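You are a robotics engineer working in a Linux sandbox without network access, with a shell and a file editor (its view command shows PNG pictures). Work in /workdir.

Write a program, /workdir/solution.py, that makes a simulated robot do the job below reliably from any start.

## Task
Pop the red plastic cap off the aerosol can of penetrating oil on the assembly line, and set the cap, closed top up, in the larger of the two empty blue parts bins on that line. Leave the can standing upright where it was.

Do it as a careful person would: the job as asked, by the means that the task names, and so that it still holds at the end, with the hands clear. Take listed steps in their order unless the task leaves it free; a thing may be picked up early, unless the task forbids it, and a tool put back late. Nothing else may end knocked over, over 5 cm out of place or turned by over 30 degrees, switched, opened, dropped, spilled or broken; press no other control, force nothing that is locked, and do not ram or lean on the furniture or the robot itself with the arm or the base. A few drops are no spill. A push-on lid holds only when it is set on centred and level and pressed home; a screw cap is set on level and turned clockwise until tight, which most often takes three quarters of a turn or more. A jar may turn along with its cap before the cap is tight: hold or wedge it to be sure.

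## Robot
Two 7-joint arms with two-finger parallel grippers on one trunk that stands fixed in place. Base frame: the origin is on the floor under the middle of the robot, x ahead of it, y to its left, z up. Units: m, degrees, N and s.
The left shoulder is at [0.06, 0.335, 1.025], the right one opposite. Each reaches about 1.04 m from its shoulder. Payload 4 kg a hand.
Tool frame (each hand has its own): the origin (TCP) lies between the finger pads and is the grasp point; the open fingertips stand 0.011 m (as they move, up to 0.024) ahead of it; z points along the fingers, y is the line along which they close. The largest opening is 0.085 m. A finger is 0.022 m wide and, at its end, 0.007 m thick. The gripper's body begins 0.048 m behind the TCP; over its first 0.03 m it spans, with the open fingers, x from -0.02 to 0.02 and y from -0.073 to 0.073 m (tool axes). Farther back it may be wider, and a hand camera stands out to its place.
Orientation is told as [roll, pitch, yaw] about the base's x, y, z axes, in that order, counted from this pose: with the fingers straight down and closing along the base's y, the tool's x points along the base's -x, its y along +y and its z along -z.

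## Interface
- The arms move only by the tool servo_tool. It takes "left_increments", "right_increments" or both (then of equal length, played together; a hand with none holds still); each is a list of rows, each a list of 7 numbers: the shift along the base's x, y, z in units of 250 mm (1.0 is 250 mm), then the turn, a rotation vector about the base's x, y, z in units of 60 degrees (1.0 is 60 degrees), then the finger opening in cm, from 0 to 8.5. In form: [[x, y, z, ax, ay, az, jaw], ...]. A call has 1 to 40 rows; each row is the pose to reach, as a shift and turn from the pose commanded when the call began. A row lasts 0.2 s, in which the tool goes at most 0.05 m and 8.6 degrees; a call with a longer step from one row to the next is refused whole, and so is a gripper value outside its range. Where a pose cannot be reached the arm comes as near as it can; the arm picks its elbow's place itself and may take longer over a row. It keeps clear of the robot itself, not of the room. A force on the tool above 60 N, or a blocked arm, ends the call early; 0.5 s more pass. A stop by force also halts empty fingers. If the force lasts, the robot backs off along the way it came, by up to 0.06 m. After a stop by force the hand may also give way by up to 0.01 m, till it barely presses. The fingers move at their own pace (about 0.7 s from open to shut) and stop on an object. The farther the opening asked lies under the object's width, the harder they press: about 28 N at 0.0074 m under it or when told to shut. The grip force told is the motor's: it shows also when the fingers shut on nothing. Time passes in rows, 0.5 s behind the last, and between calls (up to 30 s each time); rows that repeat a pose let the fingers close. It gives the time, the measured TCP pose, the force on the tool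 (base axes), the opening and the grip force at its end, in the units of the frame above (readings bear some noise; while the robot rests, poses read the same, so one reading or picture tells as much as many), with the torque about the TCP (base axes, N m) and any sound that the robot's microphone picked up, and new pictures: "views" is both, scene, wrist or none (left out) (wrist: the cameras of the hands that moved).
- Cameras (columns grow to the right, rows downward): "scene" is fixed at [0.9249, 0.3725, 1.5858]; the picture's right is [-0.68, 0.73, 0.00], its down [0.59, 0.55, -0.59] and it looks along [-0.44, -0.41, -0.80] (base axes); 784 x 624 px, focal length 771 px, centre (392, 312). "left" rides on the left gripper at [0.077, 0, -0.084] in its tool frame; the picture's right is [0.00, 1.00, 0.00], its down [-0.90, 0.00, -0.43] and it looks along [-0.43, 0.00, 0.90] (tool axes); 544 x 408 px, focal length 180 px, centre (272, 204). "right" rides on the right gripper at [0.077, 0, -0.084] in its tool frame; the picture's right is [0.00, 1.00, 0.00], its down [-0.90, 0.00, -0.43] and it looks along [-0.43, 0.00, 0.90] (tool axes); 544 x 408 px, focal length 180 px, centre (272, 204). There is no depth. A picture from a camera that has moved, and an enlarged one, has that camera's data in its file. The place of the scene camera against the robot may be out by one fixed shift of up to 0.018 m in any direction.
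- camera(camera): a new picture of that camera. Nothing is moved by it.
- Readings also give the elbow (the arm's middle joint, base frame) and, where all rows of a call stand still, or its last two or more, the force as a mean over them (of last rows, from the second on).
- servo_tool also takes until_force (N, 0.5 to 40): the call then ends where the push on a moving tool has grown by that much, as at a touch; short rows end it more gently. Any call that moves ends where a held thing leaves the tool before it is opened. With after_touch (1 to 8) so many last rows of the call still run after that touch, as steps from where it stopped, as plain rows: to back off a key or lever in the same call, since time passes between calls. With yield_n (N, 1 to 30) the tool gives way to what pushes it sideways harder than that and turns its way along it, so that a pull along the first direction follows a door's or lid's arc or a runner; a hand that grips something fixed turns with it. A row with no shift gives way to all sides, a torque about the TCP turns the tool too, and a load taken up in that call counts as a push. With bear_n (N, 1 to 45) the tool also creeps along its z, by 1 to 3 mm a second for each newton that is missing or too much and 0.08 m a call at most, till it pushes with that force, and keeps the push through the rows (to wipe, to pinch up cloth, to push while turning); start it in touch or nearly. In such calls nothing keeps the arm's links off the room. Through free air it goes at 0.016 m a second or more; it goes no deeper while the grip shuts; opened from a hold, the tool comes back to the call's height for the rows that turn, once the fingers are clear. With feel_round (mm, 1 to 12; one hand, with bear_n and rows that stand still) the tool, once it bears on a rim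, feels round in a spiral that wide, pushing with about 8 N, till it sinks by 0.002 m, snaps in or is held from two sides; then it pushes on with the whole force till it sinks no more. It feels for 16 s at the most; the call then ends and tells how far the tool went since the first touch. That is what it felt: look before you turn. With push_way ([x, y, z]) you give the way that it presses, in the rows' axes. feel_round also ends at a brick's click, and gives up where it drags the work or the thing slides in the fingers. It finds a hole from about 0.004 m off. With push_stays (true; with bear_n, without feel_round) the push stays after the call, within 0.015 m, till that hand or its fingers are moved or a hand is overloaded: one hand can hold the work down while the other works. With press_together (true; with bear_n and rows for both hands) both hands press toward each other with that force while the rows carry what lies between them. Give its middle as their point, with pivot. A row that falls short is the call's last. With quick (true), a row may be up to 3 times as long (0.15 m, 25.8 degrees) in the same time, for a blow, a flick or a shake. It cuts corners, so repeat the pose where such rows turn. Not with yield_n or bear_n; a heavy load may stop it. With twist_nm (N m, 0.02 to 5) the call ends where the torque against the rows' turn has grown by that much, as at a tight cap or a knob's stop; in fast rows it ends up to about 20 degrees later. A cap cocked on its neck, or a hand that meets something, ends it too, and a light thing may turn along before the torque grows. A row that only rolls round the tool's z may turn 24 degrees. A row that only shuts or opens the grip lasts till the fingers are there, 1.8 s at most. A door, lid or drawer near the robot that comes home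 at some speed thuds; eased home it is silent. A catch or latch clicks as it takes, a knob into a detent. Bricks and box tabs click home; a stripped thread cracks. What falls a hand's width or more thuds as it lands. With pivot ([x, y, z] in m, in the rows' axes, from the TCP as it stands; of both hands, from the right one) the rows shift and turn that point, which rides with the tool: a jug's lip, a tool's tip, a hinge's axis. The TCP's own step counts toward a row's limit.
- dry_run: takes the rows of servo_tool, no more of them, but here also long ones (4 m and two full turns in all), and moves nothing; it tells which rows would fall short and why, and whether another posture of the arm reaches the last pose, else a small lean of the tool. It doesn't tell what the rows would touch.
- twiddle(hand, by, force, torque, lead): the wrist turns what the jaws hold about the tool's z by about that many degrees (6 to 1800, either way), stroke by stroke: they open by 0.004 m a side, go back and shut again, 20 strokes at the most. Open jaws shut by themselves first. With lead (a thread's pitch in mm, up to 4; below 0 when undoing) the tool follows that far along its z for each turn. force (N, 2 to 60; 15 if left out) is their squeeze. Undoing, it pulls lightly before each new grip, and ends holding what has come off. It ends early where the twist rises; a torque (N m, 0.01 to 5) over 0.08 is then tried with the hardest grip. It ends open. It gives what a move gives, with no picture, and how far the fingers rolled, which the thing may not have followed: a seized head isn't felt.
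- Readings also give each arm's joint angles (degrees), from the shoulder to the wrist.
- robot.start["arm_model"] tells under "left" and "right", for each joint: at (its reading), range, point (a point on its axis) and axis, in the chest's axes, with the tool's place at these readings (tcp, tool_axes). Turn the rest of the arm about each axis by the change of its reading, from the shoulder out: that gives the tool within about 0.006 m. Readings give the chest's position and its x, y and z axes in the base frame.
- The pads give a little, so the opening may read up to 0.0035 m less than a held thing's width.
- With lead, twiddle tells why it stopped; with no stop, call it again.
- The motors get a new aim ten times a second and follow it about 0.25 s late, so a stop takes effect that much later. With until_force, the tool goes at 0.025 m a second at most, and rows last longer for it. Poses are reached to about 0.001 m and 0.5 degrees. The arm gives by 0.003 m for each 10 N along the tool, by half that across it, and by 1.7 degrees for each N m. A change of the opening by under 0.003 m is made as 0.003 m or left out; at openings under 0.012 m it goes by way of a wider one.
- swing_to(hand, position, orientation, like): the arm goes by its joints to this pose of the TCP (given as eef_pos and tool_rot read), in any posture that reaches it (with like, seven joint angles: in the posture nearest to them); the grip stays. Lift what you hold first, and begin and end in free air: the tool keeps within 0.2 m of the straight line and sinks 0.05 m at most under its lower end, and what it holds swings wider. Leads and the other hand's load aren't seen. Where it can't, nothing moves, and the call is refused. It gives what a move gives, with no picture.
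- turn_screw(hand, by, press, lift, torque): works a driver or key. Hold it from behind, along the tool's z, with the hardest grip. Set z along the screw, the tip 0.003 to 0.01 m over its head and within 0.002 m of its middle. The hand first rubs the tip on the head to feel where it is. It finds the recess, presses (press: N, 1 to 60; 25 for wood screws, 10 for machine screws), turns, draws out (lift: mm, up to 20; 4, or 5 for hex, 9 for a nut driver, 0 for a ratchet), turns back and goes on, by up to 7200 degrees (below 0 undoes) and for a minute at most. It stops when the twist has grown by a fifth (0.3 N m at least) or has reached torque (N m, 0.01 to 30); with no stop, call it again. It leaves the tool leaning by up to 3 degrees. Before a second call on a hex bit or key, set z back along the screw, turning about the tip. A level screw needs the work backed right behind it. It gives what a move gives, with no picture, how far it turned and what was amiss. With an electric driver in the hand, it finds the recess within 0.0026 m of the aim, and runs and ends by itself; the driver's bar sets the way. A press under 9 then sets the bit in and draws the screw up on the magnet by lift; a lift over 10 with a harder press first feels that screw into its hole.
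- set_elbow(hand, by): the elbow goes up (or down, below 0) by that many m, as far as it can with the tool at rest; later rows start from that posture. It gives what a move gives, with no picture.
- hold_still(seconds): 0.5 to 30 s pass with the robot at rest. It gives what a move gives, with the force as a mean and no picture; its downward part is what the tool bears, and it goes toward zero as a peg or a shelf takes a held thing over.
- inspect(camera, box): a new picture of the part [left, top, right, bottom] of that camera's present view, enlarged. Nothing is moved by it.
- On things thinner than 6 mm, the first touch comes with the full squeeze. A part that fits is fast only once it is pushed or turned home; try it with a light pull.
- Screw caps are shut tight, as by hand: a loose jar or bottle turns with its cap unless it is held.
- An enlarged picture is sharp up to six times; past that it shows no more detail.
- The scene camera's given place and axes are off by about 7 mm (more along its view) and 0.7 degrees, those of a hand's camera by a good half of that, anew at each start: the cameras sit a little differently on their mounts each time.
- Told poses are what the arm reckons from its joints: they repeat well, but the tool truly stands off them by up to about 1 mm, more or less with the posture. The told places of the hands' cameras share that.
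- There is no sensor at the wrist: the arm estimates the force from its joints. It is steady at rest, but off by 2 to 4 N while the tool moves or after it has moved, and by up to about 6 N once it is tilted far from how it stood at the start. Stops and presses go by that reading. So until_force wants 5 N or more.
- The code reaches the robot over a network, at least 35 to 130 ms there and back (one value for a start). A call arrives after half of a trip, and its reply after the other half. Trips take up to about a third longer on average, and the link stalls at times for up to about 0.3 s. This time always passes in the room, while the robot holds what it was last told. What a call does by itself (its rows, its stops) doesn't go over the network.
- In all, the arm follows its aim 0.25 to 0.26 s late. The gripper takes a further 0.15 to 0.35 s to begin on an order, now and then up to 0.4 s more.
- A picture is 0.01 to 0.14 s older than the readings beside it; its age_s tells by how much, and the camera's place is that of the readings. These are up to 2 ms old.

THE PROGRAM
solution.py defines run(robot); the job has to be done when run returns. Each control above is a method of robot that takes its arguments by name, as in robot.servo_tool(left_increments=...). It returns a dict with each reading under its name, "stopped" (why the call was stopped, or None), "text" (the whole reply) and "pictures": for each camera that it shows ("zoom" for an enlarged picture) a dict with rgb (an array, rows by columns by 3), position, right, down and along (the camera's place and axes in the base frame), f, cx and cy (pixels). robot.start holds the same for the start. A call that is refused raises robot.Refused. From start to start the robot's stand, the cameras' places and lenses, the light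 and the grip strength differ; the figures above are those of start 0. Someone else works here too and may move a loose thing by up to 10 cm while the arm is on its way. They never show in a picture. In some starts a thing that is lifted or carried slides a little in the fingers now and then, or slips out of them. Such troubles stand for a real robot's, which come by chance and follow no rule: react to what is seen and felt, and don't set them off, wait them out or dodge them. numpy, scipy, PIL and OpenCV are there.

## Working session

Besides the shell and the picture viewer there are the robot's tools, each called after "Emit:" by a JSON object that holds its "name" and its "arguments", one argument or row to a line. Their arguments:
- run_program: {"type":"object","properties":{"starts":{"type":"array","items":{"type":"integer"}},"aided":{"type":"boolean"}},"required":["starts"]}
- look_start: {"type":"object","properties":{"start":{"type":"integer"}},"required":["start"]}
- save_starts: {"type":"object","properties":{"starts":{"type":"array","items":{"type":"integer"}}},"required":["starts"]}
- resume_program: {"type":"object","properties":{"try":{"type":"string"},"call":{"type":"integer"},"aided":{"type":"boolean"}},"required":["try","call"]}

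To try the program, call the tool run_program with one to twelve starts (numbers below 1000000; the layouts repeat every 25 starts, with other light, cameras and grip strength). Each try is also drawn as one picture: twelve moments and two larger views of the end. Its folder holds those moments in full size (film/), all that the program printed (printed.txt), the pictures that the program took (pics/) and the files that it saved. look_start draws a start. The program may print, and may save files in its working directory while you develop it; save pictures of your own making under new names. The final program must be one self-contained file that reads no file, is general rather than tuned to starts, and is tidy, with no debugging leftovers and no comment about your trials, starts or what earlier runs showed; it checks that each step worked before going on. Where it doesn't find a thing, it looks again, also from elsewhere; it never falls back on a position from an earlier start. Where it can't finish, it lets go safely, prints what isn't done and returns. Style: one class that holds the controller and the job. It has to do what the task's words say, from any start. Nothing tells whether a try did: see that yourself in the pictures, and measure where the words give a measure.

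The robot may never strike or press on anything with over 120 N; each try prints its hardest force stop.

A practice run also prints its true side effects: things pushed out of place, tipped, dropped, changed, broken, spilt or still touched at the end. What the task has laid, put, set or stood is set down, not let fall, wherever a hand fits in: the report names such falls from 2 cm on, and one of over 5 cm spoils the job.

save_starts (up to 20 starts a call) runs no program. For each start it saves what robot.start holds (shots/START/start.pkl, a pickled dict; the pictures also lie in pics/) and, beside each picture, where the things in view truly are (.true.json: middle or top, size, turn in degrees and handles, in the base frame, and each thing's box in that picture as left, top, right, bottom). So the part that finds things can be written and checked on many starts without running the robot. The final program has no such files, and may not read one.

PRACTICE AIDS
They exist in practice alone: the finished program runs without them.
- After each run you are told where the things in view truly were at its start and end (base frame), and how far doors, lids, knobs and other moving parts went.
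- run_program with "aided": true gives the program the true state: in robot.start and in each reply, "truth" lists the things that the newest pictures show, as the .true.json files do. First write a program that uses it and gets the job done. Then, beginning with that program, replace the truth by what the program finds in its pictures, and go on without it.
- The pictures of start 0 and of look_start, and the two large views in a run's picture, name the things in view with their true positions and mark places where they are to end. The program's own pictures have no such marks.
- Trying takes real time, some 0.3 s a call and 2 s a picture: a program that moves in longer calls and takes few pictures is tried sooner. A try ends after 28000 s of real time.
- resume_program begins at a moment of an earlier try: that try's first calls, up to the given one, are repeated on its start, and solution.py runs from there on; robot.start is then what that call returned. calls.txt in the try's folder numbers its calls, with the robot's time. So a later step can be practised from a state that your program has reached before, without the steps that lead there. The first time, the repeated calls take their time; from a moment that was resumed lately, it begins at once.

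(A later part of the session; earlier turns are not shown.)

Emit:
{"name": "run_program", "arguments": {
  "starts": [1,4,7,10,12,14,3,6,9,25,28,31],
  "aided": true
}}

```text
start 1: the program ran to its end; ended at 36 s after 19 calls; force stops 0; side effects: store lubricant can is still touched; store lubricant can/cap is still touched; picture: runs/008_start1/film.png
truly, at the start (base frame, m): penetrating oil can middle [0.94, 0.09, 0.861], turned 0.0 degrees
truly, at the end (base frame, m): penetrating oil can middle [0.94, 0.091, 0.861], turned 0.0 degrees; lid middle [0.941, 0.087, 0.951], turned -1.0 degrees; parts bin middle [1.065, -0.145, 0.81], turned 0.0 degrees; pump body middle [1.204, 0.071, 0.907], turned -93.0 degrees; parts bin middle [1.0, 0.409, 0.817], turned 0.0 degrees; pump body middle [1.218, 0.321, 0.907], turned -93.0 degrees; pump casing middle [1.24, -0.18, 0.92], turned -90.0 degrees
truly, parts that move: marking machine head slides from -7 (shut) to 22 (open) mm: 0 at the start, 0 to 0 on the way, 0 at the end; assembly line stop button slides from 0 (shut) to 10 (open) mm: 0 at the start, 0 to 0 on the way, 0 at the end
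, 5.4, 29.4, -7.5, 40.9, 3.6]
     R [0.9399, 0.0905, 0.8303] [0.2, 75.0, -141.6] F[-0.6, 1.1, 0.3] T[-0.33, 0.03, 0.04] w0.0657 g25.8 q[7.5, 91.4, -54.7, 36.8, 52.2, -6.5, 8.8]
        penetrating oil can [0.94, 0.09, 0.861] 0 0.0 [0.066, 0.066, 0.162]
        lid [0.94, 0.09, 0.933] 0 0.0 [0.066, 0.066, 0.046]
>> pull 0.002 dz 0.0000 FL [ 0.1 -0.2 -2.8] FR [-0.   0.1  0.1] TL [0.3, 0.2, 0.39] TR [-0.39, 0.01, 0.06] [0.0, 44.1, 164.2] [0.94, 0.09, 0.933] 0 [0.94, 0.09, 0.861] 0 None None
>> pull 0.004 dz 0.0002 FL [-1.1  1.6 -4.6] FR [-0.2  0.3  1.9] TL [0.04, 0.23, 0.11] TR [-0.46, 0.11, 0.04] [0.0, 44.0, 164.2] [0.94, 0.09, 0.933] 0 [0.94, 0.09, 0.861] 0 None None
>> pull 0.006 dz 0.0001 FL [-1.   2.1 -3.9] FR [-0.2  0.3  1.9] TL [0.04, 0.19, 0.11] TR [-0.44, 0.12, 0.06] [0.0, 43.9, 164.1] [0.94, 0.09, 0.933] 0 [0.94, 0.09, 0.861] 0 None None
>> pull 0.008 dz 0.0001 FL [-0.8  2.  -3.8] FR [-0.3  0.   2. ] TL [0.03, 0.12, 0.13] TR [-0.46, 0.23, 0.08] [0.0, 43.8, 164.1] [0.94, 0.09, 0.933] 0 [0.94, 0.09, 0.861] 0 None None
>> roll 1 dz 0.0002 FL [-1.   0.9 -3.3] FR [-0.8 -0.5  1.7] TL [-0.11, 0.19, 0.22] TR [-0.02, 0.01, 0.12] [-0.9, 44.0, 163.5] [0.939, 0.089, 0.933] 1 [0.94, 0.09, 0.861] 0 None None
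>> roll 2 dz 0.0007 FL [-0.8  0.2 -3.7] FR [ 0.4 -0.4  2.2] TL [-0.27, 0.49, 0.22] TR [-0.05, -0.05, 0.28] [-1.8, 43.7, 162.8] [0.939, 0.089, 0.933] 1 [0.94, 0.09, 0.861] 1 None None
>> roll 3 dz 0.0008 FL [-3.1  0.8 -4.5] FR [ 2.2 -0.7  3.2] TL [-0.38, 0.21, -0.05] TR [-0.02, 0.05, 0.38] [-2.9, 43.6, 162.1] [0.939, 0.088, 0.934] 1 [0.94, 0.09, 0.861] 1 None None
>> roll 4 dz 0.0013 FL [-1.6  0.1 -3.6] FR [ 1.4 -0.2  3. ] TL [-0.14, 0.73, 0.16] TR [-0.07, 0.16, 0.15] [-3.9, 43.6, 161.4] [0.938, 0.088, 0.934] 2 [0.94, 0.09, 0.862] 2 None None
>> roll 5 dz 0.0019 FL [-2.6  0.6 -2.5] FR [ 2.1 -0.4  2.5] TL [-0.37, 0.89, -0.06] TR [0.16, -0.02, 0.19] [-5.2, 43.4, 160.5] [0.939, 0.086, 0.934] 3 [0.94, 0.089, 0.862] 2 None None
>> roll 6 dz 0.0021 FL [-3.   0.2 -2.4] FR [ 2.  -0.5  2. ] TL [-0.5, 0.79, -0.02] TR [0.37, 0.12, 0.11] [-6.0, 43.6, 160.0] [0.938, 0.086, 0.934] 3 [0.94, 0.089, 0.862] 3 None None
>> roll 7 dz 0.0024 FL [-3.6 -0.8 -3.5] FR [ 2.7 -0.2  2.6] TL [-0.5, 0.81, 0.19] TR [0.18, 0.16, 0.15] [-7.3, 43.3, 159.1] [0.938, 0.085, 0.935] 4 [0.94, 0.089, 0.863] 3 None None
>> roll 8 dz 0.0204 FL [-4.1 -0.2 -1.8] FR [ 2.5 -0.2  3.3] TL [0.37, 0.51, -0.03] TR [-0.35, 0.15, 0.23] [-11.2, 44.4, 156.4] [0.941, 0.088, 0.953] 6 [0.94, 0.091, 0.861] 1 pop None

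start 4: the program ran to its end; ended at 40 s after 21 calls; force stops 0; side effects: store lubricant can is still touched; store lubricant can/cap is still touched; picture: runs/008_start4/film.png
truly, at the start (base frame, m): penetrating oil can middle [0.94, 0.09, 0.861], turned 0.0 degrees
truly, at the end (base frame, m): penetrating oil can middle [0.941, 0.089, 0.861], turned -1.0 degrees; lid middle [0.94, 0.087, 0.94], turned -1.0 degrees; parts bin middle [1.065, -0.145, 0.81], turned 0.0 degrees; pump body middle [1.204, 0.071, 0.907], turned -93.0 degrees; parts bin middle [1.0, 0.409, 0.817], turned 0.0 degrees; pump body middle [1.218, 0.321, 0.907], turned -93.0 degrees; pump casing middle [1.24, -0.18, 0.92], turned -90.0 degrees
truly, parts that move: marking machine head slides from -7 (shut) to 22 (open) mm: 0 at the start, 0 to 0 on the way, 0 at the end; assembly line stop button slides from 0 (shut) to 10 (open) mm: 0 at the start, 0 to 0 on the way, 0 at the end
 -0.4] TL [-0.11, 0.19, -0.09] TR [-0.17, 0.22, -0.1] [-0.2, 44.1, 163.5] [0.941, 0.09, 0.933] 0 [0.941, 0.09, 0.861] 0 None None
>> pull 0.004 dz 0.0000 FL [-0.5  0.2 -3. ] FR [ 1.2 -0.5 -0.1] TL [-0.11, 0.2, -0.09] TR [-0.14, 0.25, -0.09] [-0.2, 44.1, 163.4] [0.941, 0.089, 0.933] 0 [0.941, 0.089, 0.861] 0 None None
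>> pull 0.006 dz 0.0001 FL [-0.4 -0.1 -3.2] FR [ 1.5 -0.2 -0.2] TL [-0.02, 0.16, 0.03] TR [-0.06, 0.01, 0.07] [-0.2, 44.0, 163.5] [0.941, 0.089, 0.933] 0 [0.941, 0.09, 0.861] 0 None None
>> pull 0.008 dz 0.0001 FL [-0.7 -1.5 -2.8] FR [0.9 0.8 0.1] TL [0.07, 0.27, 0.1] TR [-0.35, 0.18, -0.21] [-0.2, 43.9, 163.5] [0.941, 0.09, 0.933] 0 [0.941, 0.09, 0.861] 0 None None
>> roll 1 dz 0.0001 FL [ 0.  -0.7 -3.9] FR [1.  0.8 0.5] TL [0.08, 0.24, 0.14] TR [-0.23, 0.2, -0.11] [-0.6, 43.9, 163.2] [0.94, 0.089, 0.933] 0 [0.94, 0.09, 0.861] 0 None None
>> roll 2 dz 0.0004 FL [-1.8 -0.4 -3.7] FR [2.8 1.2 0.4] TL [-0.25, 0.39, 0.17] TR [-0.21, 0.46, 0.06] [-1.5, 43.8, 162.6] [0.94, 0.088, 0.933] 1 [0.941, 0.09, 0.861] 1 None None
>> roll 3 dz 0.0004 FL [-1.4 -1.2 -4.1] FR [3.4 1.  0.5] TL [-0.46, 0.51, -0.01] TR [-0.18, 0.44, 0.19] [-2.3, 43.5, 162.0] [0.94, 0.088, 0.934] 1 [0.94, 0.089, 0.862] 1 None None
>> roll 4 dz 0.0010 FL [-2.  -1.4 -3.1] FR [2.5 2.4 0.6] TL [-0.83, 0.7, 0.18] TR [0.02, 0.48, -0.3] [-3.4, 43.7, 161.3] [0.939, 0.086, 0.934] 2 [0.94, 0.089, 0.862] 2 None None
>> roll 5 dz 0.0013 FL [-2.6 -1.8 -3. ] FR [ 4.3  3.  -0.3] TL [-0.77, 0.64, 0.12] TR [0.12, 0.59, -0.19] [-4.4, 43.7, 160.7] [0.939, 0.086, 0.934] 3 [0.941, 0.088, 0.862] 3 None None
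>> roll 6 dz 0.0017 FL [-3.5 -1.7 -3.1] FR [ 2.6  4.1 -1.1] TL [-0.87, 0.68, 0.1] TR [0.18, 0.27, -0.51] [-5.7, 43.7, 159.7] [0.938, 0.084, 0.934] 3 [0.941, 0.088, 0.863] 3 None None
>> roll 7 dz 0.0020 FL [-4.3 -2.8 -4.4] FR [ 3.9  4.2 -0.7] TL [-1.07, 0.73, 0.24] TR [0.26, 0.23, -0.56] [-6.8, 43.6, 159.0] [0.938, 0.084, 0.935] 4 [0.941, 0.088, 0.863] 4 None None
>> roll 8 dz 0.0023 FL [-5.2 -3.5 -5. ] FR [4.5 5.1 1.1] TL [-1.12, 0.41, 0.27] TR [0.17, 0.43, -0.62] [-8.0, 43.4, 158.2] [0.938, 0.083, 0.935] 4 [0.941, 0.088, 0.863] 4 None None
>> roll 9 dz 0.0028 FL [-5.  -2.1 -5.1] FR [ 6.3  4.3 -0.1] TL [-1.29, 0.55, -0.02] TR [0.31, 0.41, -0.34] [-9.2, 43.2, 157.3] [0.937, 0.082, 0.935] 5 [0.941, 0.087, 0.863] 5 None None
>> roll 10 dz 0.0089 FL [-3.5 -1.3 -2.1] FR [4.  3.1 0.7] TL [0.15, 0.24, 0.25] TR [-0.54, 0.51, -0.31] [-14.0, 43.2, 154.1] [0.94, 0.087, 0.941] 7 [0.941, 0.089, 0.861] 1 pop None

start 7: the program ran to its end; ended at 39 s after 21 calls; force stops 0; side effects: store lubricant can is still touched; store lubricant can/cap is still touched; picture: runs/008_start7/film.png
truly, at the start (base frame, m): penetrating oil can middle [0.94, 0.09, 0.861], turned 0.0 degrees
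truly, at the end (base frame, m): penetrating oil can middle [0.94, 0.088, 0.864], turned 1.0 degrees; lid middle [0.936, 0.081, 0.935], turned 0.0 degrees; parts bin middle [1.065, -0.145, 0.81], turned 0.0 degrees; pump body middle [1.204, 0.071, 0.907], turned -93.0 degrees; parts bin middle [1.0, 0.409, 0.817], turned 0.0 degrees; pump body middle [1.218, 0.321, 0.907], turned -93.0 degrees; pump casing middle [1.24, -0.18, 0.92], turned -90.0 degrees
truly, parts that move: marking machine head slides from -7 (shut) to 22 (open) mm: 0 at the start, 0 to 0 on the way, 0 at the end; assembly line stop button slides from 0 (shut) to 10 (open) mm: 0 at the start, 0 to 0 on the way, 0 at the end
002 dz 0.0002 FL [ 0.3 -0.1 -2.8] FR [-0.2 -0.   0.1] TL [0.03, 0.23, 0.39] TR [0.07, 0.28, -0.04] [0.1, 44.0, 164.0] [0.94, 0.09, 0.933] 0 [0.94, 0.09, 0.861] 0 None None
>> pull 0.004 dz 0.0003 FL [ 0.1  0.2 -4.5] FR [ 0.2 -0.3  2.4] TL [-0.02, 0.21, 0.36] TR [-0.01, 0.37, -0.07] [0.1, 43.9, 164.0] [0.94, 0.09, 0.933] 0 [0.94, 0.09, 0.861] 0 None None
>> pull 0.006 dz 0.0002 FL [-1.   0.2 -5.2] FR [0.5 0.4 2.3] TL [-0.12, -0.06, 0.28] TR [0.01, 0.13, -0.09] [0.1, 43.9, 164.0] [0.94, 0.09, 0.933] 0 [0.94, 0.09, 0.861] 0 None None
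>> pull 0.008 dz 0.0002 FL [-0.3  0.4 -5.4] FR [ 1.  -0.6  2.2] TL [-0.07, -0.03, 0.38] TR [0.17, 0.24, 0.2] [0.1, 43.8, 164.0] [0.94, 0.09, 0.933] 0 [0.94, 0.09, 0.861] 0 None None
>> roll 1 dz 0.0005 FL [-0.1 -0.3 -4.8] FR [0.5 0.4 2.5] TL [-0.59, 0.06, 0.19] TR [0.4, 0.15, 0.04] [-0.6, 43.7, 163.6] [0.94, 0.09, 0.933] 1 [0.94, 0.09, 0.861] 1 None None
>> roll 2 dz 0.0006 FL [-0.9 -1.2 -4.4] FR [2.5 1.1 1.7] TL [-0.25, 0.37, 0.56] TR [0.2, 0.18, -0.03] [-1.4, 43.8, 163.1] [0.94, 0.089, 0.933] 1 [0.94, 0.09, 0.861] 1 None None
>> roll 3 dz 0.0010 FL [-1.4 -1.6 -5.3] FR [2.  1.6 3.1] TL [-0.65, 0.04, 0.58] TR [0.26, 0.44, 0.01] [-2.4, 43.9, 162.4] [0.939, 0.088, 0.934] 2 [0.94, 0.09, 0.862] 2 None None
>> roll 4 dz 0.0011 FL [-2.6 -1.2 -5.8] FR [2.7 1.7 3. ] TL [-0.89, 0.22, 0.66] TR [0.56, 0.28, -0.17] [-3.4, 43.9, 161.7] [0.939, 0.087, 0.934] 2 [0.94, 0.09, 0.862] 2 None None
>> roll 5 dz 0.0011 FL [-3.  -2.4 -5.2] FR [3.5 2.8 2.6] TL [-0.65, 0.09, 0.45] TR [0.28, 0.45, 0.11] [-4.4, 43.9, 160.9] [0.938, 0.086, 0.934] 3 [0.94, 0.09, 0.862] 3 None None
>> roll 6 dz 0.0017 FL [-3.5 -2.6 -4.8] FR [4.2 2.6 3.3] TL [-1.09, 0.62, 0.49] TR [0.78, 0.11, 0.13] [-5.4, 43.6, 160.2] [0.938, 0.086, 0.935] 4 [0.94, 0.089, 0.863] 3 None None
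>> roll 7 dz 0.0019 FL [-3.1 -3.6 -5. ] FR [4.8 2.7 3.5] TL [-0.96, 0.52, 0.34] TR [0.75, 0.65, 0.31] [-6.6, 43.4, 159.3] [0.937, 0.085, 0.935] 4 [0.94, 0.089, 0.863] 4 None None
>> roll 8 dz 0.0022 FL [-4.9 -3.3 -6. ] FR [5.2 3.  2.7] TL [-1.05, 0.49, 0.48] TR [0.9, 0.09, 0.19] [-7.4, 43.6, 158.7] [0.936, 0.083, 0.935] 5 [0.94, 0.088, 0.863] 5 None None
>> roll 9 dz 0.0023 FL [-6.6 -3.3 -5.6] FR [6.  2.8 3.7] TL [-1.31, 0.38, 0.35] TR [0.95, 0.39, 0.34] [-8.3, 43.4, 158.2] [0.936, 0.082, 0.935] 5 [0.94, 0.088, 0.863] 5 None None
>> roll 10 dz 0.0026 FL [-5.6 -3.  -4.9] FR [6.8 3.3 3.9] TL [-1.5, 0.77, 0.25] TR [1.01, 0.46, 0.26] [-9.4, 43.5, 157.4] [0.936, 0.081, 0.935] 6 [0.94, 0.088, 0.864] 6 None None

start 10: the program ran to its end; ended at 39 s after 21 calls; force stops 0; side effects: store lubricant can is still touched; store lubricant can/cap is still touched; picture: runs/008_start10/film.png
truly, at the start (base frame, m): penetrating oil can middle [0.94, 0.09, 0.861], turned 0.0 degrees
truly, at the end (base frame, m): penetrating oil can middle [0.941, 0.09, 0.861], turned 0.0 degrees; lid middle [0.941, 0.088, 0.951], turned -1.0 degrees; parts bin middle [1.065, -0.145, 0.81], turned 0.0 degrees; pump body middle [1.204, 0.071, 0.907], turned -93.0 degrees; parts bin middle [1.0, 0.409, 0.817], turned 0.0 degrees; pump body middle [1.218, 0.321, 0.907], turned -93.0 degrees; pump casing middle [1.24, -0.18, 0.92], turned -90.0 degrees
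truly, parts that move: marking machine head slides from -7 (shut) to 22 (open) mm: 0 at the start, 0 to 0 on the way, 0 at the end; assembly line stop button slides from 0 (shut) to 10 (open) mm: 0 at the start, 0 to 0 on the way, 0 at the end
0.4 -0.  -2.6] FR [-0.2  0.   0.1] TL [0.3, -0.07, 0.21] TR [0.38, -0.11, -0.61] [-0.1, 44.2, 163.8] [0.941, 0.09, 0.933] 0 [0.941, 0.09, 0.861] 0 None None
>> pull 0.004 dz 0.0004 FL [ 0.1 -0.1 -5. ] FR [-0.1  0.5  1.8] TL [0.21, -0.07, 0.13] TR [0.41, -0.14, -0.63] [0.0, 44.1, 163.8] [0.941, 0.09, 0.933] 0 [0.941, 0.09, 0.861] 0 None None
>> pull 0.006 dz 0.0006 FL [-0.7 -0.2 -4.5] FR [0.8 0.6 1.6] TL [0.16, -0.19, 0.12] TR [0.38, 0.07, -0.66] [-0.1, 44.1, 163.8] [0.941, 0.09, 0.933] 0 [0.941, 0.09, 0.861] 0 None None
>> pull 0.008 dz 0.0004 FL [-0.5 -0.1 -4.7] FR [0.7 0.6 1.8] TL [0.2, -0.09, 0.14] TR [0.37, -0.07, -0.58] [0.0, 44.0, 163.8] [0.941, 0.09, 0.933] 0 [0.941, 0.09, 0.861] 0 None None
>> roll 1 dz 0.0008 FL [-0.5 -0.4 -4.4] FR [0.9 0.6 1.1] TL [-0.12, 0.04, 0.13] TR [0.6, -0.01, -0.77] [-0.7, 43.9, 163.4] [0.94, 0.089, 0.934] 0 [0.941, 0.09, 0.861] 0 None None
>> roll 2 dz 0.0006 FL [-2.  -0.7 -4.1] FR [1.6 0.8 1.6] TL [-0.56, 0.1, 0.17] TR [0.85, -0.05, -0.42] [-1.5, 43.6, 162.8] [0.94, 0.089, 0.933] 1 [0.941, 0.09, 0.861] 1 None None
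>> roll 3 dz 0.0009 FL [-2.3 -0.9 -3.8] FR [2.5 0.9 1.4] TL [-0.46, 0.1, 0.3] TR [0.67, 0.06, -0.5] [-2.5, 43.7, 162.2] [0.94, 0.088, 0.934] 1 [0.94, 0.09, 0.862] 1 None None
>> roll 4 dz 0.0013 FL [-2.9 -1.3 -3.5] FR [3.2 1.4 1.3] TL [-0.49, 0.29, 0.19] TR [0.74, 0.09, -0.55] [-3.7, 43.6, 161.4] [0.939, 0.087, 0.934] 2 [0.941, 0.089, 0.862] 2 None None
>> roll 5 dz 0.0016 FL [-3.3 -1.6 -3.4] FR [3.3 1.8 1.5] TL [-0.7, 0.27, 0.17] TR [0.78, -0.01, -0.61] [-4.6, 43.4, 160.8] [0.939, 0.087, 0.934] 2 [0.94, 0.089, 0.862] 2 None None
>> roll 6 dz 0.0021 FL [-3.8 -2.3 -2.5] FR [3.5 1.4 1.6] TL [-0.69, 0.36, 0.25] TR [0.74, -0.05, -0.6] [-5.9, 43.6, 159.9] [0.939, 0.085, 0.934] 3 [0.94, 0.089, 0.862] 3 None None
>> roll 7 dz 0.0020 FL [-4.1 -2.6 -3.5] FR [3.7 1.8 1.4] TL [-0.85, 0.31, 0.27] TR [0.91, 0.06, -0.67] [-6.7, 43.4, 159.5] [0.938, 0.085, 0.935] 4 [0.94, 0.089, 0.863] 3 None None
>> roll 8 dz 0.0024 FL [-4.5 -2.7 -3.1] FR [4.2 2.  1.6] TL [-0.96, 0.43, 0.23] TR [0.9, -0.05, -0.59] [-8.1, 43.5, 158.6] [0.938, 0.084, 0.935] 4 [0.941, 0.088, 0.863] 4 None None
>> roll 9 dz 0.0026 FL [-5.8 -2.7 -2.8] FR [4.8 2.2 2. ] TL [-0.9, 0.64, 0.25] TR [0.93, 0.11, -0.62] [-9.7, 43.5, 157.6] [0.937, 0.083, 0.935] 5 [0.941, 0.088, 0.863] 5 None None
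>> roll 10 dz 0.0198 FL [-4.6 -1.9 -2.5] FR [4. 2. 2.] TL [0.06, 0.1, 0.14] TR [0.15, -0.14, -0.58] [-13.8, 44.2, 154.6] [0.942, 0.089, 0.952] 8 [0.941, 0.09, 0.861] 1 pop None

start 12: the program ran to its end; ended at 38 s after 21 calls; force stops 0; side effects: store lubricant can is still touched; store lubricant can/cap is still touched; picture: runs/008_start12/film.png
truly, at the start (base frame, m): penetrating oil can middle [0.94, 0.09, 0.861], turned 0.0 degrees
truly, at the end (base frame, m): penetrating oil can middle [0.94, 0.087, 0.864], turned 0.0 degrees; lid middle [0.936, 0.081, 0.935], turned -1.0 degrees; parts bin middle [1.065, -0.145, 0.81], turned 0.0 degrees; pump body middle [1.204, 0.071, 0.907], turned -93.0 degrees; parts bin middle [1.0, 0.409, 0.817], turned 0.0 degrees; pump body middle [1.218, 0.321, 0.907], turned -93.0 degrees; pump casing middle [1.24, -0.18, 0.92], turned -90.0 degrees
truly, parts that move: marking machine head slides from -7 (shut) to 22 (open) mm: 0 at the start, 0 to 0 on the way, 0 at the end; assembly line stop button slides from 0 (shut) to 10 (open) mm: 0 at the start, 0 to 0 on the way, 0 at the end
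FR [0.1 0.4 0.4] TL [0.13, 0.1, 0.09] TR [0.05, -0.33, -0.31] [-0.1, 44.0, 163.8] [0.941, 0.09, 0.933] 0 [0.941, 0.09, 0.861] 0 None None
>> pull 0.004 dz 0.0003 FL [-0.  -0.6 -5.1] FR [ 0.2 -0.4  2.1] TL [0.21, 0.1, -0.03] TR [0.14, -0.37, -0.28] [-0.1, 43.9, 163.8] [0.941, 0.09, 0.933] 0 [0.941, 0.09, 0.861] 0 None None
>> pull 0.006 dz 0.0001 FL [-0.2 -0.6 -4.6] FR [ 0.3 -0.4  1.7] TL [0.2, 0.03, -0.02] TR [0.16, -0.33, -0.28] [-0.1, 43.8, 163.8] [0.941, 0.09, 0.933] 0 [0.941, 0.09, 0.861] 0 None None
>> pull 0.008 dz 0.0003 FL [ 0.  -0.6 -4.9] FR [ 0.1 -0.3  1.8] TL [0.21, 0.04, -0.03] TR [0.15, -0.36, -0.25] [-0.1, 43.8, 163.8] [0.941, 0.09, 0.933] 0 [0.941, 0.09, 0.861] 0 None None
>> roll 1 dz 0.0005 FL [-0.2 -0.9 -4.6] FR [0.5 0.3 1.5] TL [0.16, -0.03, 0.14] TR [0.04, -0.42, -0.3] [-0.4, 43.8, 163.6] [0.94, 0.089, 0.933] 0 [0.94, 0.09, 0.861] 0 None None
>> roll 2 dz 0.0007 FL [-0.5 -1.8 -5.1] FR [1.5 0.8 2.7] TL [-0.43, 0.07, 0.15] TR [0.52, -0.21, -0.36] [-1.4, 43.6, 162.9] [0.94, 0.089, 0.933] 1 [0.94, 0.09, 0.861] 1 None None
>> roll 3 dz 0.0009 FL [-1.9 -2.6 -4.9] FR [2.5 1.9 2. ] TL [-0.12, 0.05, 0.13] TR [0.07, -0.26, -0.28] [-2.3, 43.8, 162.4] [0.939, 0.088, 0.934] 1 [0.94, 0.09, 0.862] 1 None None
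>> roll 4 dz 0.0015 FL [-2.4 -3.  -4.8] FR [2.2 2.8 1.9] TL [-0.67, 0.2, 0.05] TR [0.63, -0.62, -0.42] [-3.3, 43.7, 161.8] [0.939, 0.087, 0.934] 2 [0.94, 0.089, 0.862] 2 None None
>> roll 5 dz 0.0017 FL [-3.5 -2.6 -5. ] FR [1.  2.7 1.6] TL [-0.65, 0.17, 0.02] TR [0.64, -0.52, -0.51] [-4.3, 43.7, 161.1] [0.938, 0.086, 0.934] 3 [0.94, 0.089, 0.862] 3 None None
>> roll 6 dz 0.0022 FL [-4.4 -2.9 -4.6] FR [2.6 3.4 1.5] TL [-0.85, 0.54, 0.08] TR [0.84, -0.47, -0.78] [-5.2, 43.4, 160.4] [0.938, 0.085, 0.934] 3 [0.94, 0.089, 0.862] 3 None None
>> roll 7 dz 0.0025 FL [-4.7 -3.  -4.4] FR [3.  2.8 1.2] TL [-1.04, 0.51, 0.09] TR [0.86, -0.53, -0.64] [-6.7, 43.4, 159.4] [0.938, 0.084, 0.935] 4 [0.94, 0.088, 0.863] 4 None None
>> roll 8 dz 0.0027 FL [-5.2 -3.3 -4.2] FR [3.2 2.7 1.2] TL [-0.94, 0.48, 0.21] TR [0.84, -0.35, -0.7] [-7.7, 43.3, 158.8] [0.938, 0.083, 0.935] 4 [0.94, 0.088, 0.863] 4 None None
>> roll 9 dz 0.0031 FL [-5.5 -3.6 -3.8] FR [4.3 3.6 1.6] TL [-0.97, 0.56, 0.08] TR [0.83, -0.27, -0.66] [-8.9, 43.4, 157.5] [0.937, 0.082, 0.935] 5 [0.94, 0.088, 0.863] 5 None None
>> roll 10 dz 0.0031 FL [-6.2 -3.8 -4.2] FR [4.3 4.2 1.2] TL [-1.06, 0.56, 0.1] TR [0.92, -0.29, -0.79] [-10.3, 43.2, 156.6] [0.936, 0.081, 0.935] 6 [0.94, 0.087, 0.864] 6 None None

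start 14: the program ran to its end; ended at 31 s after 16 calls; force stops 0; side effects: store lubricant can is still touched; store lubricant can/cap is still touched; picture: runs/008_start14/film.png
truly, at the start (base frame, m): penetrating oil can middle [0.94, 0.09, 0.861], turned 0.0 degrees
truly, at the end (base frame, m): penetrating oil can middle [0.94, 0.09, 0.861], turned 0.0 degrees; lid middle [0.94, 0.088, 0.941], turned -1.0 degrees; parts bin middle [1.065, -0.145, 0.81], turned 0.0 degrees; pump body middle [1.204, 0.071, 0.907], turned -93.0 degrees; parts bin middle [1.0, 0.409, 0.817], turned 0.0 degrees; pump casing middle [1.24, -0.18, 0.92], turned -90.0 degrees
truly, parts that move: marking machine head slides from -7 (shut) to 22 (open) mm: 0 at the start, 0 to 0 on the way, 0 at the end; assembly line stop button slides from 0 (shut) to 10 (open) mm: 0 at the start, 0 to 0 on the way, 0 at the end
0.1, 43.7, 163.7] F[1.8, -0.5, -1.1] T[0.05, -0.01, 0.08] w0.0853 g0.1 q[16.0, 66.0, 5.1, 28.6, -7.5, 41.8, 4.1]
     R [0.9398, 0.0894, 0.8292] [-0.9, 74.9, -143.0] F[1.9, -1.5, 0.0] T[0.06, 0.15, 0.49] w0.0655 g24.3 q[7.2, 91.9, -56.6, 36.9, 48.3, -6.0, 14.3]
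        penetrating oil can [0.94, 0.09, 0.861] 0 0.0 [0.066, 0.066, 0.162]
        lid [0.94, 0.09, 0.933] 0 0.0 [0.066, 0.066, 0.046]
[grip] t=18.6 stop=None []
     L [0.9396, 0.0897, 0.9468] [0.0, 43.8, 163.7] F[1.0, -0.9, -0.5] T[0.09, -0.06, 0.08] w0.0655 g23.7 q[16.0, 65.9, 5.1, 28.9, -7.5, 41.6, 4.2]
     R [0.9399, 0.0894, 0.8292] [-1.1, 75.0, -143.1] F[1.6, -0.5, -0.3] T[-0.16, -0.1, 0.42] w0.0655 g24.2 q[7.1, 92.0, -56.8, 36.9, 48.4, -6.0, 14.3]
        penetrating oil can [0.94, 0.09, 0.861] 0 0.0 [0.066, 0.066, 0.162]
        lid [0.94, 0.09, 0.933] 0 0.0 [0.066, 0.066, 0.046]
>> pull 0.002 dz -0.0001 FL [-1.2 -0.3 -2.7] FR [ 0.   0.5 -0.1] TL [0.0, -0.11, 0.1] TR [-0.09, 0.12, 0.44] [0.1, 43.7, 163.8] [0.941, 0.09, 0.933] 0 [0.941, 0.09, 0.861] 0 None None
>> pull 0.004 dz 0.0003 FL [-1.1  0.3 -6. ] FR [-0.2  0.3  1.1] TL [-0.11, -0.17, -0.02] TR [0.05, 0.0, 0.45] [0.1, 43.6, 163.8] [0.941, 0.09, 0.933] 0 [0.941, 0.09, 0.861] 0 None None
>> pull 0.006 dz 0.0000 FL [-1.   0.5 -5.8] FR [-0.3  0.2  0.8] TL [-0.13, -0.21, -0.04] TR [0.07, 0.02, 0.46] [0.0, 43.5, 163.8] [0.941, 0.09, 0.933] 0 [0.941, 0.09, 0.861] 0 None None
>> pull 0.008 dz 0.0001 FL [-0.6  0.6 -6. ] FR [-0.7  0.2  0.9] TL [-0.15, -0.27, -0.03] TR [0.09, 0.09, 0.43] [0.1, 43.5, 163.8] [0.941, 0.09, 0.933] 0 [0.941, 0.09, 0.861] 0 None None
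>> roll 1 dz 0.0005 FL [ 0.  -0.8 -5.5] FR [-0.6  0.7  0.4] TL [-0.22, -0.02, 0.0] TR [0.04, 0.12, 0.48] [-0.5, 43.5, 163.4] [0.94, 0.09, 0.933] 0 [0.94, 0.09, 0.861] 0 None None
>> roll 2 dz 0.0004 FL [-0.3 -1.2 -4.6] FR [-0.5  1.3  2.5] TL [-0.52, 0.18, -0.09] TR [0.44, 0.1, 0.34] [-1.7, 43.2, 162.5] [0.94, 0.089, 0.933] 1 [0.94, 0.09, 0.861] 1 None None
>> roll 3 dz 0.0007 FL [-0.8 -1.  -4.7] FR [-0.4  1.4  2.2] TL [-0.52, 0.34, -0.17] TR [0.34, 0.13, 0.22] [-2.7, 43.0, 161.9] [0.94, 0.088, 0.934] 1 [0.94, 0.09, 0.862] 1 None None
>> roll 4 dz 0.0011 FL [-1.2 -1.6 -5.7] FR [-0.4  1.8  1.4] TL [-0.51, 0.27, -0.02] TR [0.08, 0.17, 0.16] [-3.6, 43.1, 161.3] [0.939, 0.088, 0.934] 2 [0.94, 0.09, 0.862] 2 None None
>> roll 5 dz 0.0081 FL [ 0.7 -1.1 -0.5] FR [-2.   2.1  0.4] TL [0.2, 0.02, 0.13] TR [0.04, -0.06, 0.19] [-6.9, 43.5, 159.0] [0.94, 0.088, 0.941] 4 [0.94, 0.09, 0.861] 0 pop None

start 3: the program ran to its end; ended at 39 s after 22 calls; force stops 0; side effects: store lubricant can is still touched; store lubricant can/cap is still touched; picture: runs/008_start3/film.png
truly, at the start (base frame, m): penetrating oil can middle [0.84, 0.09, 0.861], turned 0.0 degrees
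truly, at the end (base frame, m): penetrating oil can middle [0.841, 0.089, 0.861], turned 0.0 degrees; lid middle [0.842, 0.091, 0.961], turned 0.0 degrees; parts bin middle [0.965, -0.145, 0.81], turned 0.0 degrees; pump body middle [1.104, 0.071, 0.907], turned -93.0 degrees; parts bin middle [0.9, 0.409, 0.817], turned 0.0 degrees; pump body middle [1.118, 0.321, 0.907], turned -93.0 degrees; pump casing middle [1.14, -0.18, 0.92], turned -90.0 degrees
truly, parts that move: assembly line stop button slides from 0 (shut) to 10 (open) mm: 0 at the start, 0 to 0 on the way, 0 at the end; marking machine head slides from -7 (shut) to 22 (open) mm: 0 at the start, 0 to 0 on the way, 0 at the end
, 0.09, 0.934] 0 [0.842, 0.09, 0.862] 0 None None
>> pull 0.006 dz 0.0024 FL [-0.1 -0.7 -8. ] FR [1.  1.1 2.4] TL [-0.57, -0.25, -0.18] TR [0.19, -0.32, -0.2] [0.6, 44.0, 164.3] [0.842, 0.09, 0.936] 0 [0.842, 0.09, 0.863] 0 None None
>> pull 0.008 dz 0.0037 FL [ 1.   0.2 -9.2] FR [1.5 1.  3.4] TL [-0.89, -0.18, -0.35] TR [0.56, -0.46, -0.13] [0.5, 44.1, 164.2] [0.842, 0.09, 0.937] 0 [0.842, 0.09, 0.865] 0 None None
>> pull 0.010 dz 0.0056 FL [  0.9   0.1 -10.7] FR [-0.5  1.   5. ] TL [-0.72, -0.26, -0.33] TR [0.24, -0.27, -0.13] [0.4, 44.1, 164.1] [0.842, 0.09, 0.939] 0 [0.842, 0.09, 0.867] 0 None None
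>> pull 0.012 dz 0.0066 FL [  1.1  -0.  -11.5] FR [-0.6  0.9  5.9] TL [-0.72, -0.25, -0.38] TR [0.24, -0.24, -0.12] [0.4, 44.1, 164.1] [0.842, 0.09, 0.94] 0 [0.842, 0.09, 0.868] 0 None None
>> pull 0.014 dz 0.0078 FL [  0.6   0.4 -12.3] FR [0.5 0.4 6.8] TL [-0.61, -0.27, -0.32] TR [0.17, -0.21, -0.13] [0.5, 44.1, 164.1] [0.842, 0.09, 0.941] 0 [0.842, 0.09, 0.869] 0 None None
>> pull 0.016 dz 0.0083 FL [  0.8   0.2 -12.7] FR [0.5 0.6 7.3] TL [-0.63, -0.29, -0.31] TR [0.18, -0.24, -0.13] [0.5, 44.0, 164.1] [0.842, 0.09, 0.941] 0 [0.842, 0.09, 0.869] 0 None None
>> pull 0.018 dz 0.0084 FL [  0.9   0.2 -12.9] FR [0.3 0.6 7.4] TL [-0.61, -0.28, -0.32] TR [0.18, -0.23, -0.12] [0.5, 44.0, 164.1] [0.842, 0.091, 0.942] 0 [0.842, 0.091, 0.87] 0 None None
>> pull 0.020 dz 0.0085 FL [  1.1   0.1 -13. ] FR [0.  0.7 7.5] TL [-0.62, -0.31, -0.32] TR [0.15, -0.26, -0.13] [0.5, 43.9, 164.1] [0.842, 0.091, 0.942] 0 [0.842, 0.091, 0.87] 0 None None
>> pull 0.022 dz 0.0083 FL [  1.3  -0.3 -13. ] FR [0.3 0.4 7. ] TL [-0.49, -0.29, -0.21] TR [0.16, -0.24, 0.01] [0.5, 43.7, 164.1] [0.842, 0.091, 0.941] 0 [0.842, 0.091, 0.869] 0 None None
>> pull 0.024 dz 0.0082 FL [  1.3  -0.4 -12.4] FR [-0.1  0.1  7.2] TL [-0.48, -0.22, -0.19] TR [0.14, -0.27, 0.03] [0.4, 43.6, 164.0] [0.841, 0.091, 0.941] 0 [0.842, 0.091, 0.869] 0 None None
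>> pull 0.026 dz 0.0088 FL [  1.9  -0.3 -12.5] FR [-0.4 -0.1  7.7] TL [-0.39, -0.13, -0.18] TR [0.14, -0.28, 0.04] [0.4, 43.5, 164.0] [0.842, 0.09, 0.942] 0 [0.842, 0.09, 0.87] 0 None None
>> pull 0.028 dz 0.0082 FL [  2.5  -0.8 -11.9] FR [-1.5 -0.1  7.6] TL [-0.29, -0.16, -0.12] TR [0.11, -0.3, -0.01] [0.4, 43.4, 164.0] [0.841, 0.091, 0.941] 0 [0.842, 0.091, 0.869] 0 None None
>> roll 1 dz 0.0279 FL [ 0.3  2.2 -0.6] FR [ 0.  -1.7 -0.1] TL [-0.41, 0.05, -0.27] TR [0.2, -0.28, -0.09] [-1.0, 44.1, 163.0] [0.842, 0.091, 0.961] 2 [0.841, 0.089, 0.861] 0 pop None

start 6: the program ran to its end; ended at 27 s after 13 calls; force stops 0; side effects: store lubricant can is still touched; store lubricant can/cap is still touched; picture: runs/008_start6/film.png
truly, at the start (base frame, m): penetrating oil can middle [0.84, 0.09, 0.861], turned 0.0 degrees
truly, at the end (base frame, m): penetrating oil can middle [0.84, 0.089, 0.861], turned 0.0 degrees; lid middle [0.84, 0.09, 0.945], turned 0.0 degrees; parts bin middle [0.965, -0.145, 0.81], turned 0.0 degrees; pump body middle [1.104, 0.071, 0.907], turned -93.0 degrees; parts bin middle [0.9, 0.409, 0.817], turned 0.0 degrees; pump casing middle [1.14, -0.18, 0.92], turned -90.0 degrees
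truly, parts that move: assembly line stop button slides from 0 (shut) to 10 (open) mm: 0 at the start, 0 to 0 on the way, 0 at the end; marking machine head slides from -7 (shut) to 22 (open) mm: 0 at the start, 0 to 0 on the way, 0 at the end
066, 0.066, 0.046]
[grip] t=13.6 stop=None []
     L [0.7459, 0.1163, 1.0482] [-0.1, 44.2, 163.9] F[-3.0, -2.6, -0.4] T[0.16, -0.36, 0.32] w0.0852 g0.0 q[18.3, 30.2, 0.9, 82.0, 1.8, 23.6, -3.0]
     R [0.8401, 0.0903, 0.8305] [0.2, 75.1, -141.5] F[-2.7, 0.8, 0.3] T[-0.12, 0.02, 0.01] w0.0656 g43.0 q[4.8, 79.5, -40.3, 69.0, 17.8, -29.1, 29.3]
        penetrating oil can [0.84, 0.09, 0.861] 0 0.0 [0.066, 0.066, 0.162]
        lid [0.84, 0.09, 0.933] 0 0.0 [0.066, 0.066, 0.046]
[in] t=16.4 stop=None []
     L [0.8402, 0.0902, 0.9459] [-0.1, 44.2, 163.9] F[-1.9, -0.5, 1.4] T[-0.01, -0.16, 0.09] w0.0852 g0.0 q[17.7, 48.7, 0.7, 66.6, 1.4, 20.5, -2.5]
     R [0.84, 0.0902, 0.8306] [0.2, 75.1, -141.4] F[-2.4, -0.3, 0.3] T[-0.09, 0.21, 0.12] w0.0656 g42.7 q[4.8, 79.5, -40.3, 69.1, 17.8, -29.1, 29.3]
        penetrating oil can [0.84, 0.09, 0.861] 0 0.0 [0.066, 0.066, 0.162]
        lid [0.84, 0.09, 0.933] 0 0.0 [0.066, 0.066, 0.046]
[grip] t=18.7 stop=None []
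     L [0.84, 0.0898, 0.9474] [0.3, 44.1, 164.1] F[-1.8, -0.9, 3.0] T[-0.06, -0.28, 0.18] w0.0652 g43.0 q[17.3, 48.7, 0.2, 66.4, 1.3, 20.8, -2.2]
     R [0.8401, 0.0901, 0.8306] [0.2, 75.1, -141.5] F[-0.8, -0.3, 0.3] T[-0.2, 0.2, 0.13] w0.0656 g42.6 q[4.8, 79.5, -40.3, 69.0, 17.8, -29.1, 29.3]
        penetrating oil can [0.84, 0.09, 0.861] 0 0.0 [0.066, 0.066, 0.162]
        lid [0.84, 0.09, 0.933] 0 0.0 [0.066, 0.066, 0.046]
>> pull 0.002 dz 0.0000 FL [-0.1 -0.5 -1.7] FR [0.3 0.3 0. ] TL [-0.15, -0.3, 0.11] TR [-0.22, 0.11, 0.12] [0.4, 44.1, 164.1] [0.84, 0.09, 0.933] 0 [0.84, 0.09, 0.861] 0 None None
>> pull 0.004 dz 0.0011 FL [ 0.4 -0.2 -6.1] FR [-0.2  0.9  1.6] TL [-0.16, -0.31, 0.1] TR [-0.23, 0.13, 0.11] [0.4, 44.1, 164.1] [0.841, 0.09, 0.934] 0 [0.841, 0.09, 0.862] 0 None None
>> pull 0.006 dz 0.0033 FL [-0.3 -0.3 -8.4] FR [-0.7  0.4  4.1] TL [-0.11, -0.36, 0.14] TR [-0.17, 0.19, 0.13] [0.3, 44.2, 164.0] [0.841, 0.09, 0.936] 0 [0.841, 0.09, 0.864] 0 None None
>> pull 0.008 dz 0.0044 FL [-0.  -0.8 -9.5] FR [-0.2  0.9  4.2] TL [0.03, -0.3, 0.18] TR [-0.07, 0.06, 0.06] [0.3, 44.2, 164.1] [0.841, 0.09, 0.937] 0 [0.841, 0.09, 0.865] 0 None None
>> pull 0.010 dz 0.0057 FL [ -0.3  -0.4 -10.2] FR [0.3 0.9 5.4] TL [-0.02, -0.45, 0.09] TR [-0.07, 0.34, 0.22] [0.3, 44.1, 164.0] [0.841, 0.09, 0.939] 0 [0.842, 0.09, 0.867] 0 None None
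>> pull 0.012 dz 0.0122 FL [ 1.5 -0.1 -0. ] FR [ 1.1 -0.4  1.5] TL [0.01, 0.13, -0.01] TR [-0.22, 0.34, 0.15] [0.3, 44.2, 164.1] [0.84, 0.09, 0.945] 0 [0.84, 0.089, 0.861] 0 pop None

start 9: the program ran to its end; ended at 27 s after 12 calls; force stops 0; side effects: store lubricant can is still touched; store lubricant can/cap is still touched; picture: runs/008_start9/film.png
truly, at the start (base frame, m): penetrating oil can middle [0.84, 0.09, 0.861], turned 0.0 degrees
truly, at the end (base frame, m): penetrating oil can middle [0.84, 0.09, 0.861], turned 0.0 degrees; lid middle [0.84, 0.09, 0.941], turned 0.0 degrees; parts bin middle [0.965, -0.145, 0.81], turned 0.0 degrees; pump body middle [1.104, 0.071, 0.907], turned -93.0 degrees; parts bin middle [0.9, 0.409, 0.817], turned 0.0 degrees; pump body middle [1.118, 0.321, 0.907], turned -93.0 degrees; pump casing middle [1.14, -0.18, 0.92], turned -90.0 degrees
truly, parts that move: assembly line stop button slides from 0 (shut) to 10 (open) mm: 0 at the start, 0 to 0 on the way, 0 at the end; marking machine head slides from -7 (shut) to 22 (open) mm: 0 at the start, 0 to 0 on the way, 0 at the end
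, 0.15, 0.22] w0.0853 g0.0 q[7.8, 77.0, -32.9, 69.2, 19.7, -30.6, 20.0]
        penetrating oil can [0.84, 0.09, 0.861] 0 0.0 [0.066, 0.066, 0.162]
        lid [0.84, 0.09, 0.933] 0 0.0 [0.066, 0.066, 0.046]
[grip] t=13.8 stop=None []
     L [0.7464, 0.1172, 1.0482] [-0.4, 43.6, 163.5] F[-3.9, -0.4, 1.1] T[0.04, -0.3, 0.3] w0.0853 g0.0 q[24.8, 30.4, 11.6, 81.5, -11.8, 25.2, 7.9]
     R [0.8402, 0.0899, 0.8302] [0.5, 75.0, -141.3] F[5.6, 2.5, -1.4] T[0.1, 0.24, 0.26] w0.0657 g35.6 q[7.8, 77.0, -32.8, 69.2, 19.7, -30.6, 20.1]
        penetrating oil can [0.84, 0.09, 0.861] 0 0.0 [0.066, 0.066, 0.162]
        lid [0.84, 0.09, 0.933] 0 0.0 [0.066, 0.066, 0.046]
[in] t=16.6 stop=None []
     L [0.8399, 0.0897, 0.9463] [0.2, 44.1, 164.1] F[-4.9, 0.2, 3.9] T[-0.09, -0.13, 0.46] w0.0853 g0.1 q[21.5, 48.7, 8.6, 66.7, -13.8, 21.2, 8.5]
     R [0.8402, 0.0898, 0.8302] [0.4, 75.0, -141.4] F[5.2, 2.8, -1.2] T[0.08, 0.09, 0.21] w0.0657 g36.0 q[7.8, 77.0, -32.8, 69.3, 19.7, -30.6, 20.1]
        penetrating oil can [0.84, 0.09, 0.861] 0 0.0 [0.066, 0.066, 0.162]
        lid [0.84, 0.09, 0.933] 0 0.0 [0.066, 0.066, 0.046]
[grip] t=18.8 stop=None []
     L [0.84, 0.0901, 0.9469] [0.2, 44.1, 164.2] F[-4.8, 0.0, 3.9] T[-0.06, -0.15, 0.45] w0.0657 g35.7 q[21.5, 48.7, 8.7, 66.7, -13.8, 21.1, 8.4]
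     R [0.8402, 0.0898, 0.8302] [0.4, 74.9, -141.4] F[5.1, 2.8, -1.1] T[0.08, 0.08, 0.17] w0.0657 g35.7 q[7.8, 77.0, -32.8, 69.2, 19.6, -30.6, 20.1]
        penetrating oil can [0.84, 0.09, 0.861] 0 0.0 [0.066, 0.066, 0.162]
        lid [0.84, 0.09, 0.933] 0 0.0 [0.066, 0.066, 0.046]
>> pull 0.002 dz 0.0002 FL [ 0.5 -0.2 -2.9] FR [-0.2  0.   0.3] TL [-0.06, -0.19, 0.42] TR [-0.01, 0.22, 0.18] [0.2, 44.1, 164.1] [0.84, 0.09, 0.933] 0 [0.84, 0.09, 0.861] 0 None None
>> pull 0.004 dz 0.0013 FL [ 0.1 -0.2 -5.3] FR [0.  0.2 2.2] TL [-0.05, -0.18, 0.44] TR [0.02, 0.24, 0.17] [0.2, 44.1, 164.1] [0.84, 0.09, 0.934] 0 [0.84, 0.09, 0.862] 0 None None
>> pull 0.006 dz 0.0034 FL [ 0.6  0.3 -8.1] FR [ 1.2 -0.7  3.5] TL [-0.09, -0.29, 0.34] TR [0.07, 0.22, 0.28] [0.1, 44.2, 164.1] [0.841, 0.09, 0.936] 0 [0.841, 0.09, 0.864] 0 None None
>> pull 0.008 dz 0.0046 FL [ 2.2  0.1 -9.6] FR [-0.5 -0.2  4.8] TL [-0.06, -0.32, 0.31] TR [0.03, 0.28, 0.18] [0.0, 44.2, 164.0] [0.84, 0.091, 0.937] 0 [0.841, 0.091, 0.865] 0 None None
>> pull 0.010 dz 0.0084 FL [ 2.6  0.1 -3.7] FR [-2.  -0.1  1.2] TL [-0.04, -0.24, 0.44] TR [-0.05, 0.13, -0.16] [0.2, 44.1, 164.2] [0.84, 0.09, 0.941] 0 [0.84, 0.09, 0.861] 0 pop None

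start 25: the program ran to its end; ended at 28 s after 12 calls; force stops 0; side effects: store lubricant can is still touched; store lubricant can/cap is still touched; picture: runs/008_start25/film.png
truly, at the start (base frame, m): penetrating oil can middle [0.84, 0.09, 0.861], turned 0.0 degrees
truly, at the end (base frame, m): penetrating oil can middle [0.84, 0.09, 0.861], turned 0.0 degrees; lid middle [0.839, 0.091, 0.941], turned 0.0 degrees; parts bin middle [0.965, -0.145, 0.81], turned 0.0 degrees; pump body middle [1.104, 0.071, 0.907], turned -93.0 degrees; parts bin middle [0.9, 0.409, 0.817], turned 0.0 degrees; pump casing middle [1.14, -0.18, 0.92], turned -90.0 degrees
truly, parts that move: assembly line stop button slides from 0 (shut) to 10 (open) mm: 0 at the start, 0 to 0 on the way, 0 at the end; marking machine head slides from -7 (shut) to 22 (open) mm: 0 at the start, 0 to 0 on the way, 0 at the end
g0.0 q[2.4, 81.9, -47.1, 69.2, 13.9, -28.1, 39.7]
        penetrating oil can [0.84, 0.09, 0.861] 0 0.0 [0.066, 0.066, 0.162]
        lid [0.84, 0.09, 0.933] 0 0.0 [0.066, 0.066, 0.046]
[grip] t=14.7 stop=None []
     L [0.7463, 0.1173, 1.0478] [0.2, 44.0, 164.0] F[0.6, 1.3, -0.2] T[-0.1, -0.17, 0.17] w0.0852 g0.1 q[20.4, 30.2, 4.7, 81.8, -4.0, 24.1, 1.8]
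     R [0.8393, 0.0899, 0.8311] [0.6, 75.0, -141.4] F[-0.5, -0.5, -1.2] T[-0.14, -0.37, -0.08] w0.0656 g37.8 q[2.4, 81.9, -47.1, 69.3, 13.9, -28.2, 39.7]
        penetrating oil can [0.84, 0.09, 0.861] 0 0.0 [0.066, 0.066, 0.162]
        lid [0.84, 0.09, 0.933] 0 0.0 [0.066, 0.066, 0.046]
[in] t=17.5 stop=None []
     L [0.8406, 0.0901, 0.9466] [0.2, 43.9, 164.0] F[-0.4, 0.9, 0.5] T[-0.04, -0.25, 0.22] w0.0852 g0.0 q[19.0, 48.8, 3.7, 66.2, -4.9, 21.2, 2.2]
     R [0.8393, 0.0899, 0.8311] [0.6, 75.0, -141.3] F[-1.6, -1.2, -1.4] T[-0.05, -0.32, -0.08] w0.0656 g37.4 q[2.4, 81.9, -47.1, 69.3, 13.9, -28.2, 39.7]
        penetrating oil can [0.84, 0.09, 0.861] 0 0.0 [0.066, 0.066, 0.162]
        lid [0.84, 0.09, 0.933] 0 0.0 [0.066, 0.066, 0.046]
[grip] t=19.9 stop=None []
     L [0.8401, 0.0897, 0.9471] [0.3, 44.0, 164.5] F[0.3, 0.8, 0.5] T[0.01, -0.2, 0.12] w0.0652 g37.6 q[19.5, 48.7, 4.3, 66.3, -4.9, 21.2, 1.5]
     R [0.8392, 0.0899, 0.8311] [0.7, 75.0, -141.3] F[-1.2, -1.0, -1.2] T[-0.05, -0.17, -0.1] w0.0656 g37.5 q[2.4, 81.9, -47.1, 69.3, 14.0, -28.2, 39.7]
        penetrating oil can [0.84, 0.091, 0.861] 0 0.0 [0.066, 0.066, 0.162]
        lid [0.84, 0.091, 0.933] 0 0.0 [0.066, 0.066, 0.046]
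>> pull 0.002 dz 0.0003 FL [ 0.4 -0.1 -3. ] FR [-0.2  0.2  0.3] TL [0.01, -0.22, 0.07] TR [-0.07, -0.27, -0.07] [0.2, 44.0, 164.5] [0.84, 0.091, 0.933] 0 [0.84, 0.09, 0.861] 0 None None
>> pull 0.004 dz 0.0016 FL [ 0.4 -0.  -5.8] FR [-0.3  0.3  2.8] TL [0.03, -0.23, 0.11] TR [-0.12, -0.22, -0.09] [0.2, 44.0, 164.4] [0.84, 0.09, 0.934] 0 [0.84, 0.09, 0.862] 0 None None
>> pull 0.006 dz 0.0034 FL [ 1.2  0.4 -8.5] FR [-1.3  0.6  5.2] TL [0.03, -0.33, 0.12] TR [-0.07, -0.24, -0.1] [0.0, 44.1, 164.3] [0.84, 0.09, 0.936] 0 [0.841, 0.09, 0.864] 0 None None
>> pull 0.008 dz 0.0045 FL [ 1.3  0.2 -9.8] FR [-1.5  0.4  6. ] TL [-0.04, -0.22, 0.07] TR [-0.09, -0.38, -0.06] [0.0, 44.1, 164.3] [0.84, 0.09, 0.937] 0 [0.841, 0.09, 0.865] 0 None None
>> pull 0.010 dz 0.0090 FL [ 1.2 -0.1 -3.9] FR [-0.9 -0.6  4.8] TL [-0.03, 0.02, 0.06] TR [-0.28, -0.05, -0.14] [0.2, 44.0, 164.5] [0.839, 0.091, 0.942] 0 [0.84, 0.09, 0.861] 0 pop None

start 28: the program ran to its end; ended at 26 s after 12 calls; force stops 0; side effects: store lubricant can is still touched; store lubricant can/cap is still touched; picture: runs/008_start28/film.png
truly, at the start (base frame, m): penetrating oil can middle [0.84, 0.09, 0.861], turned 0.0 degrees
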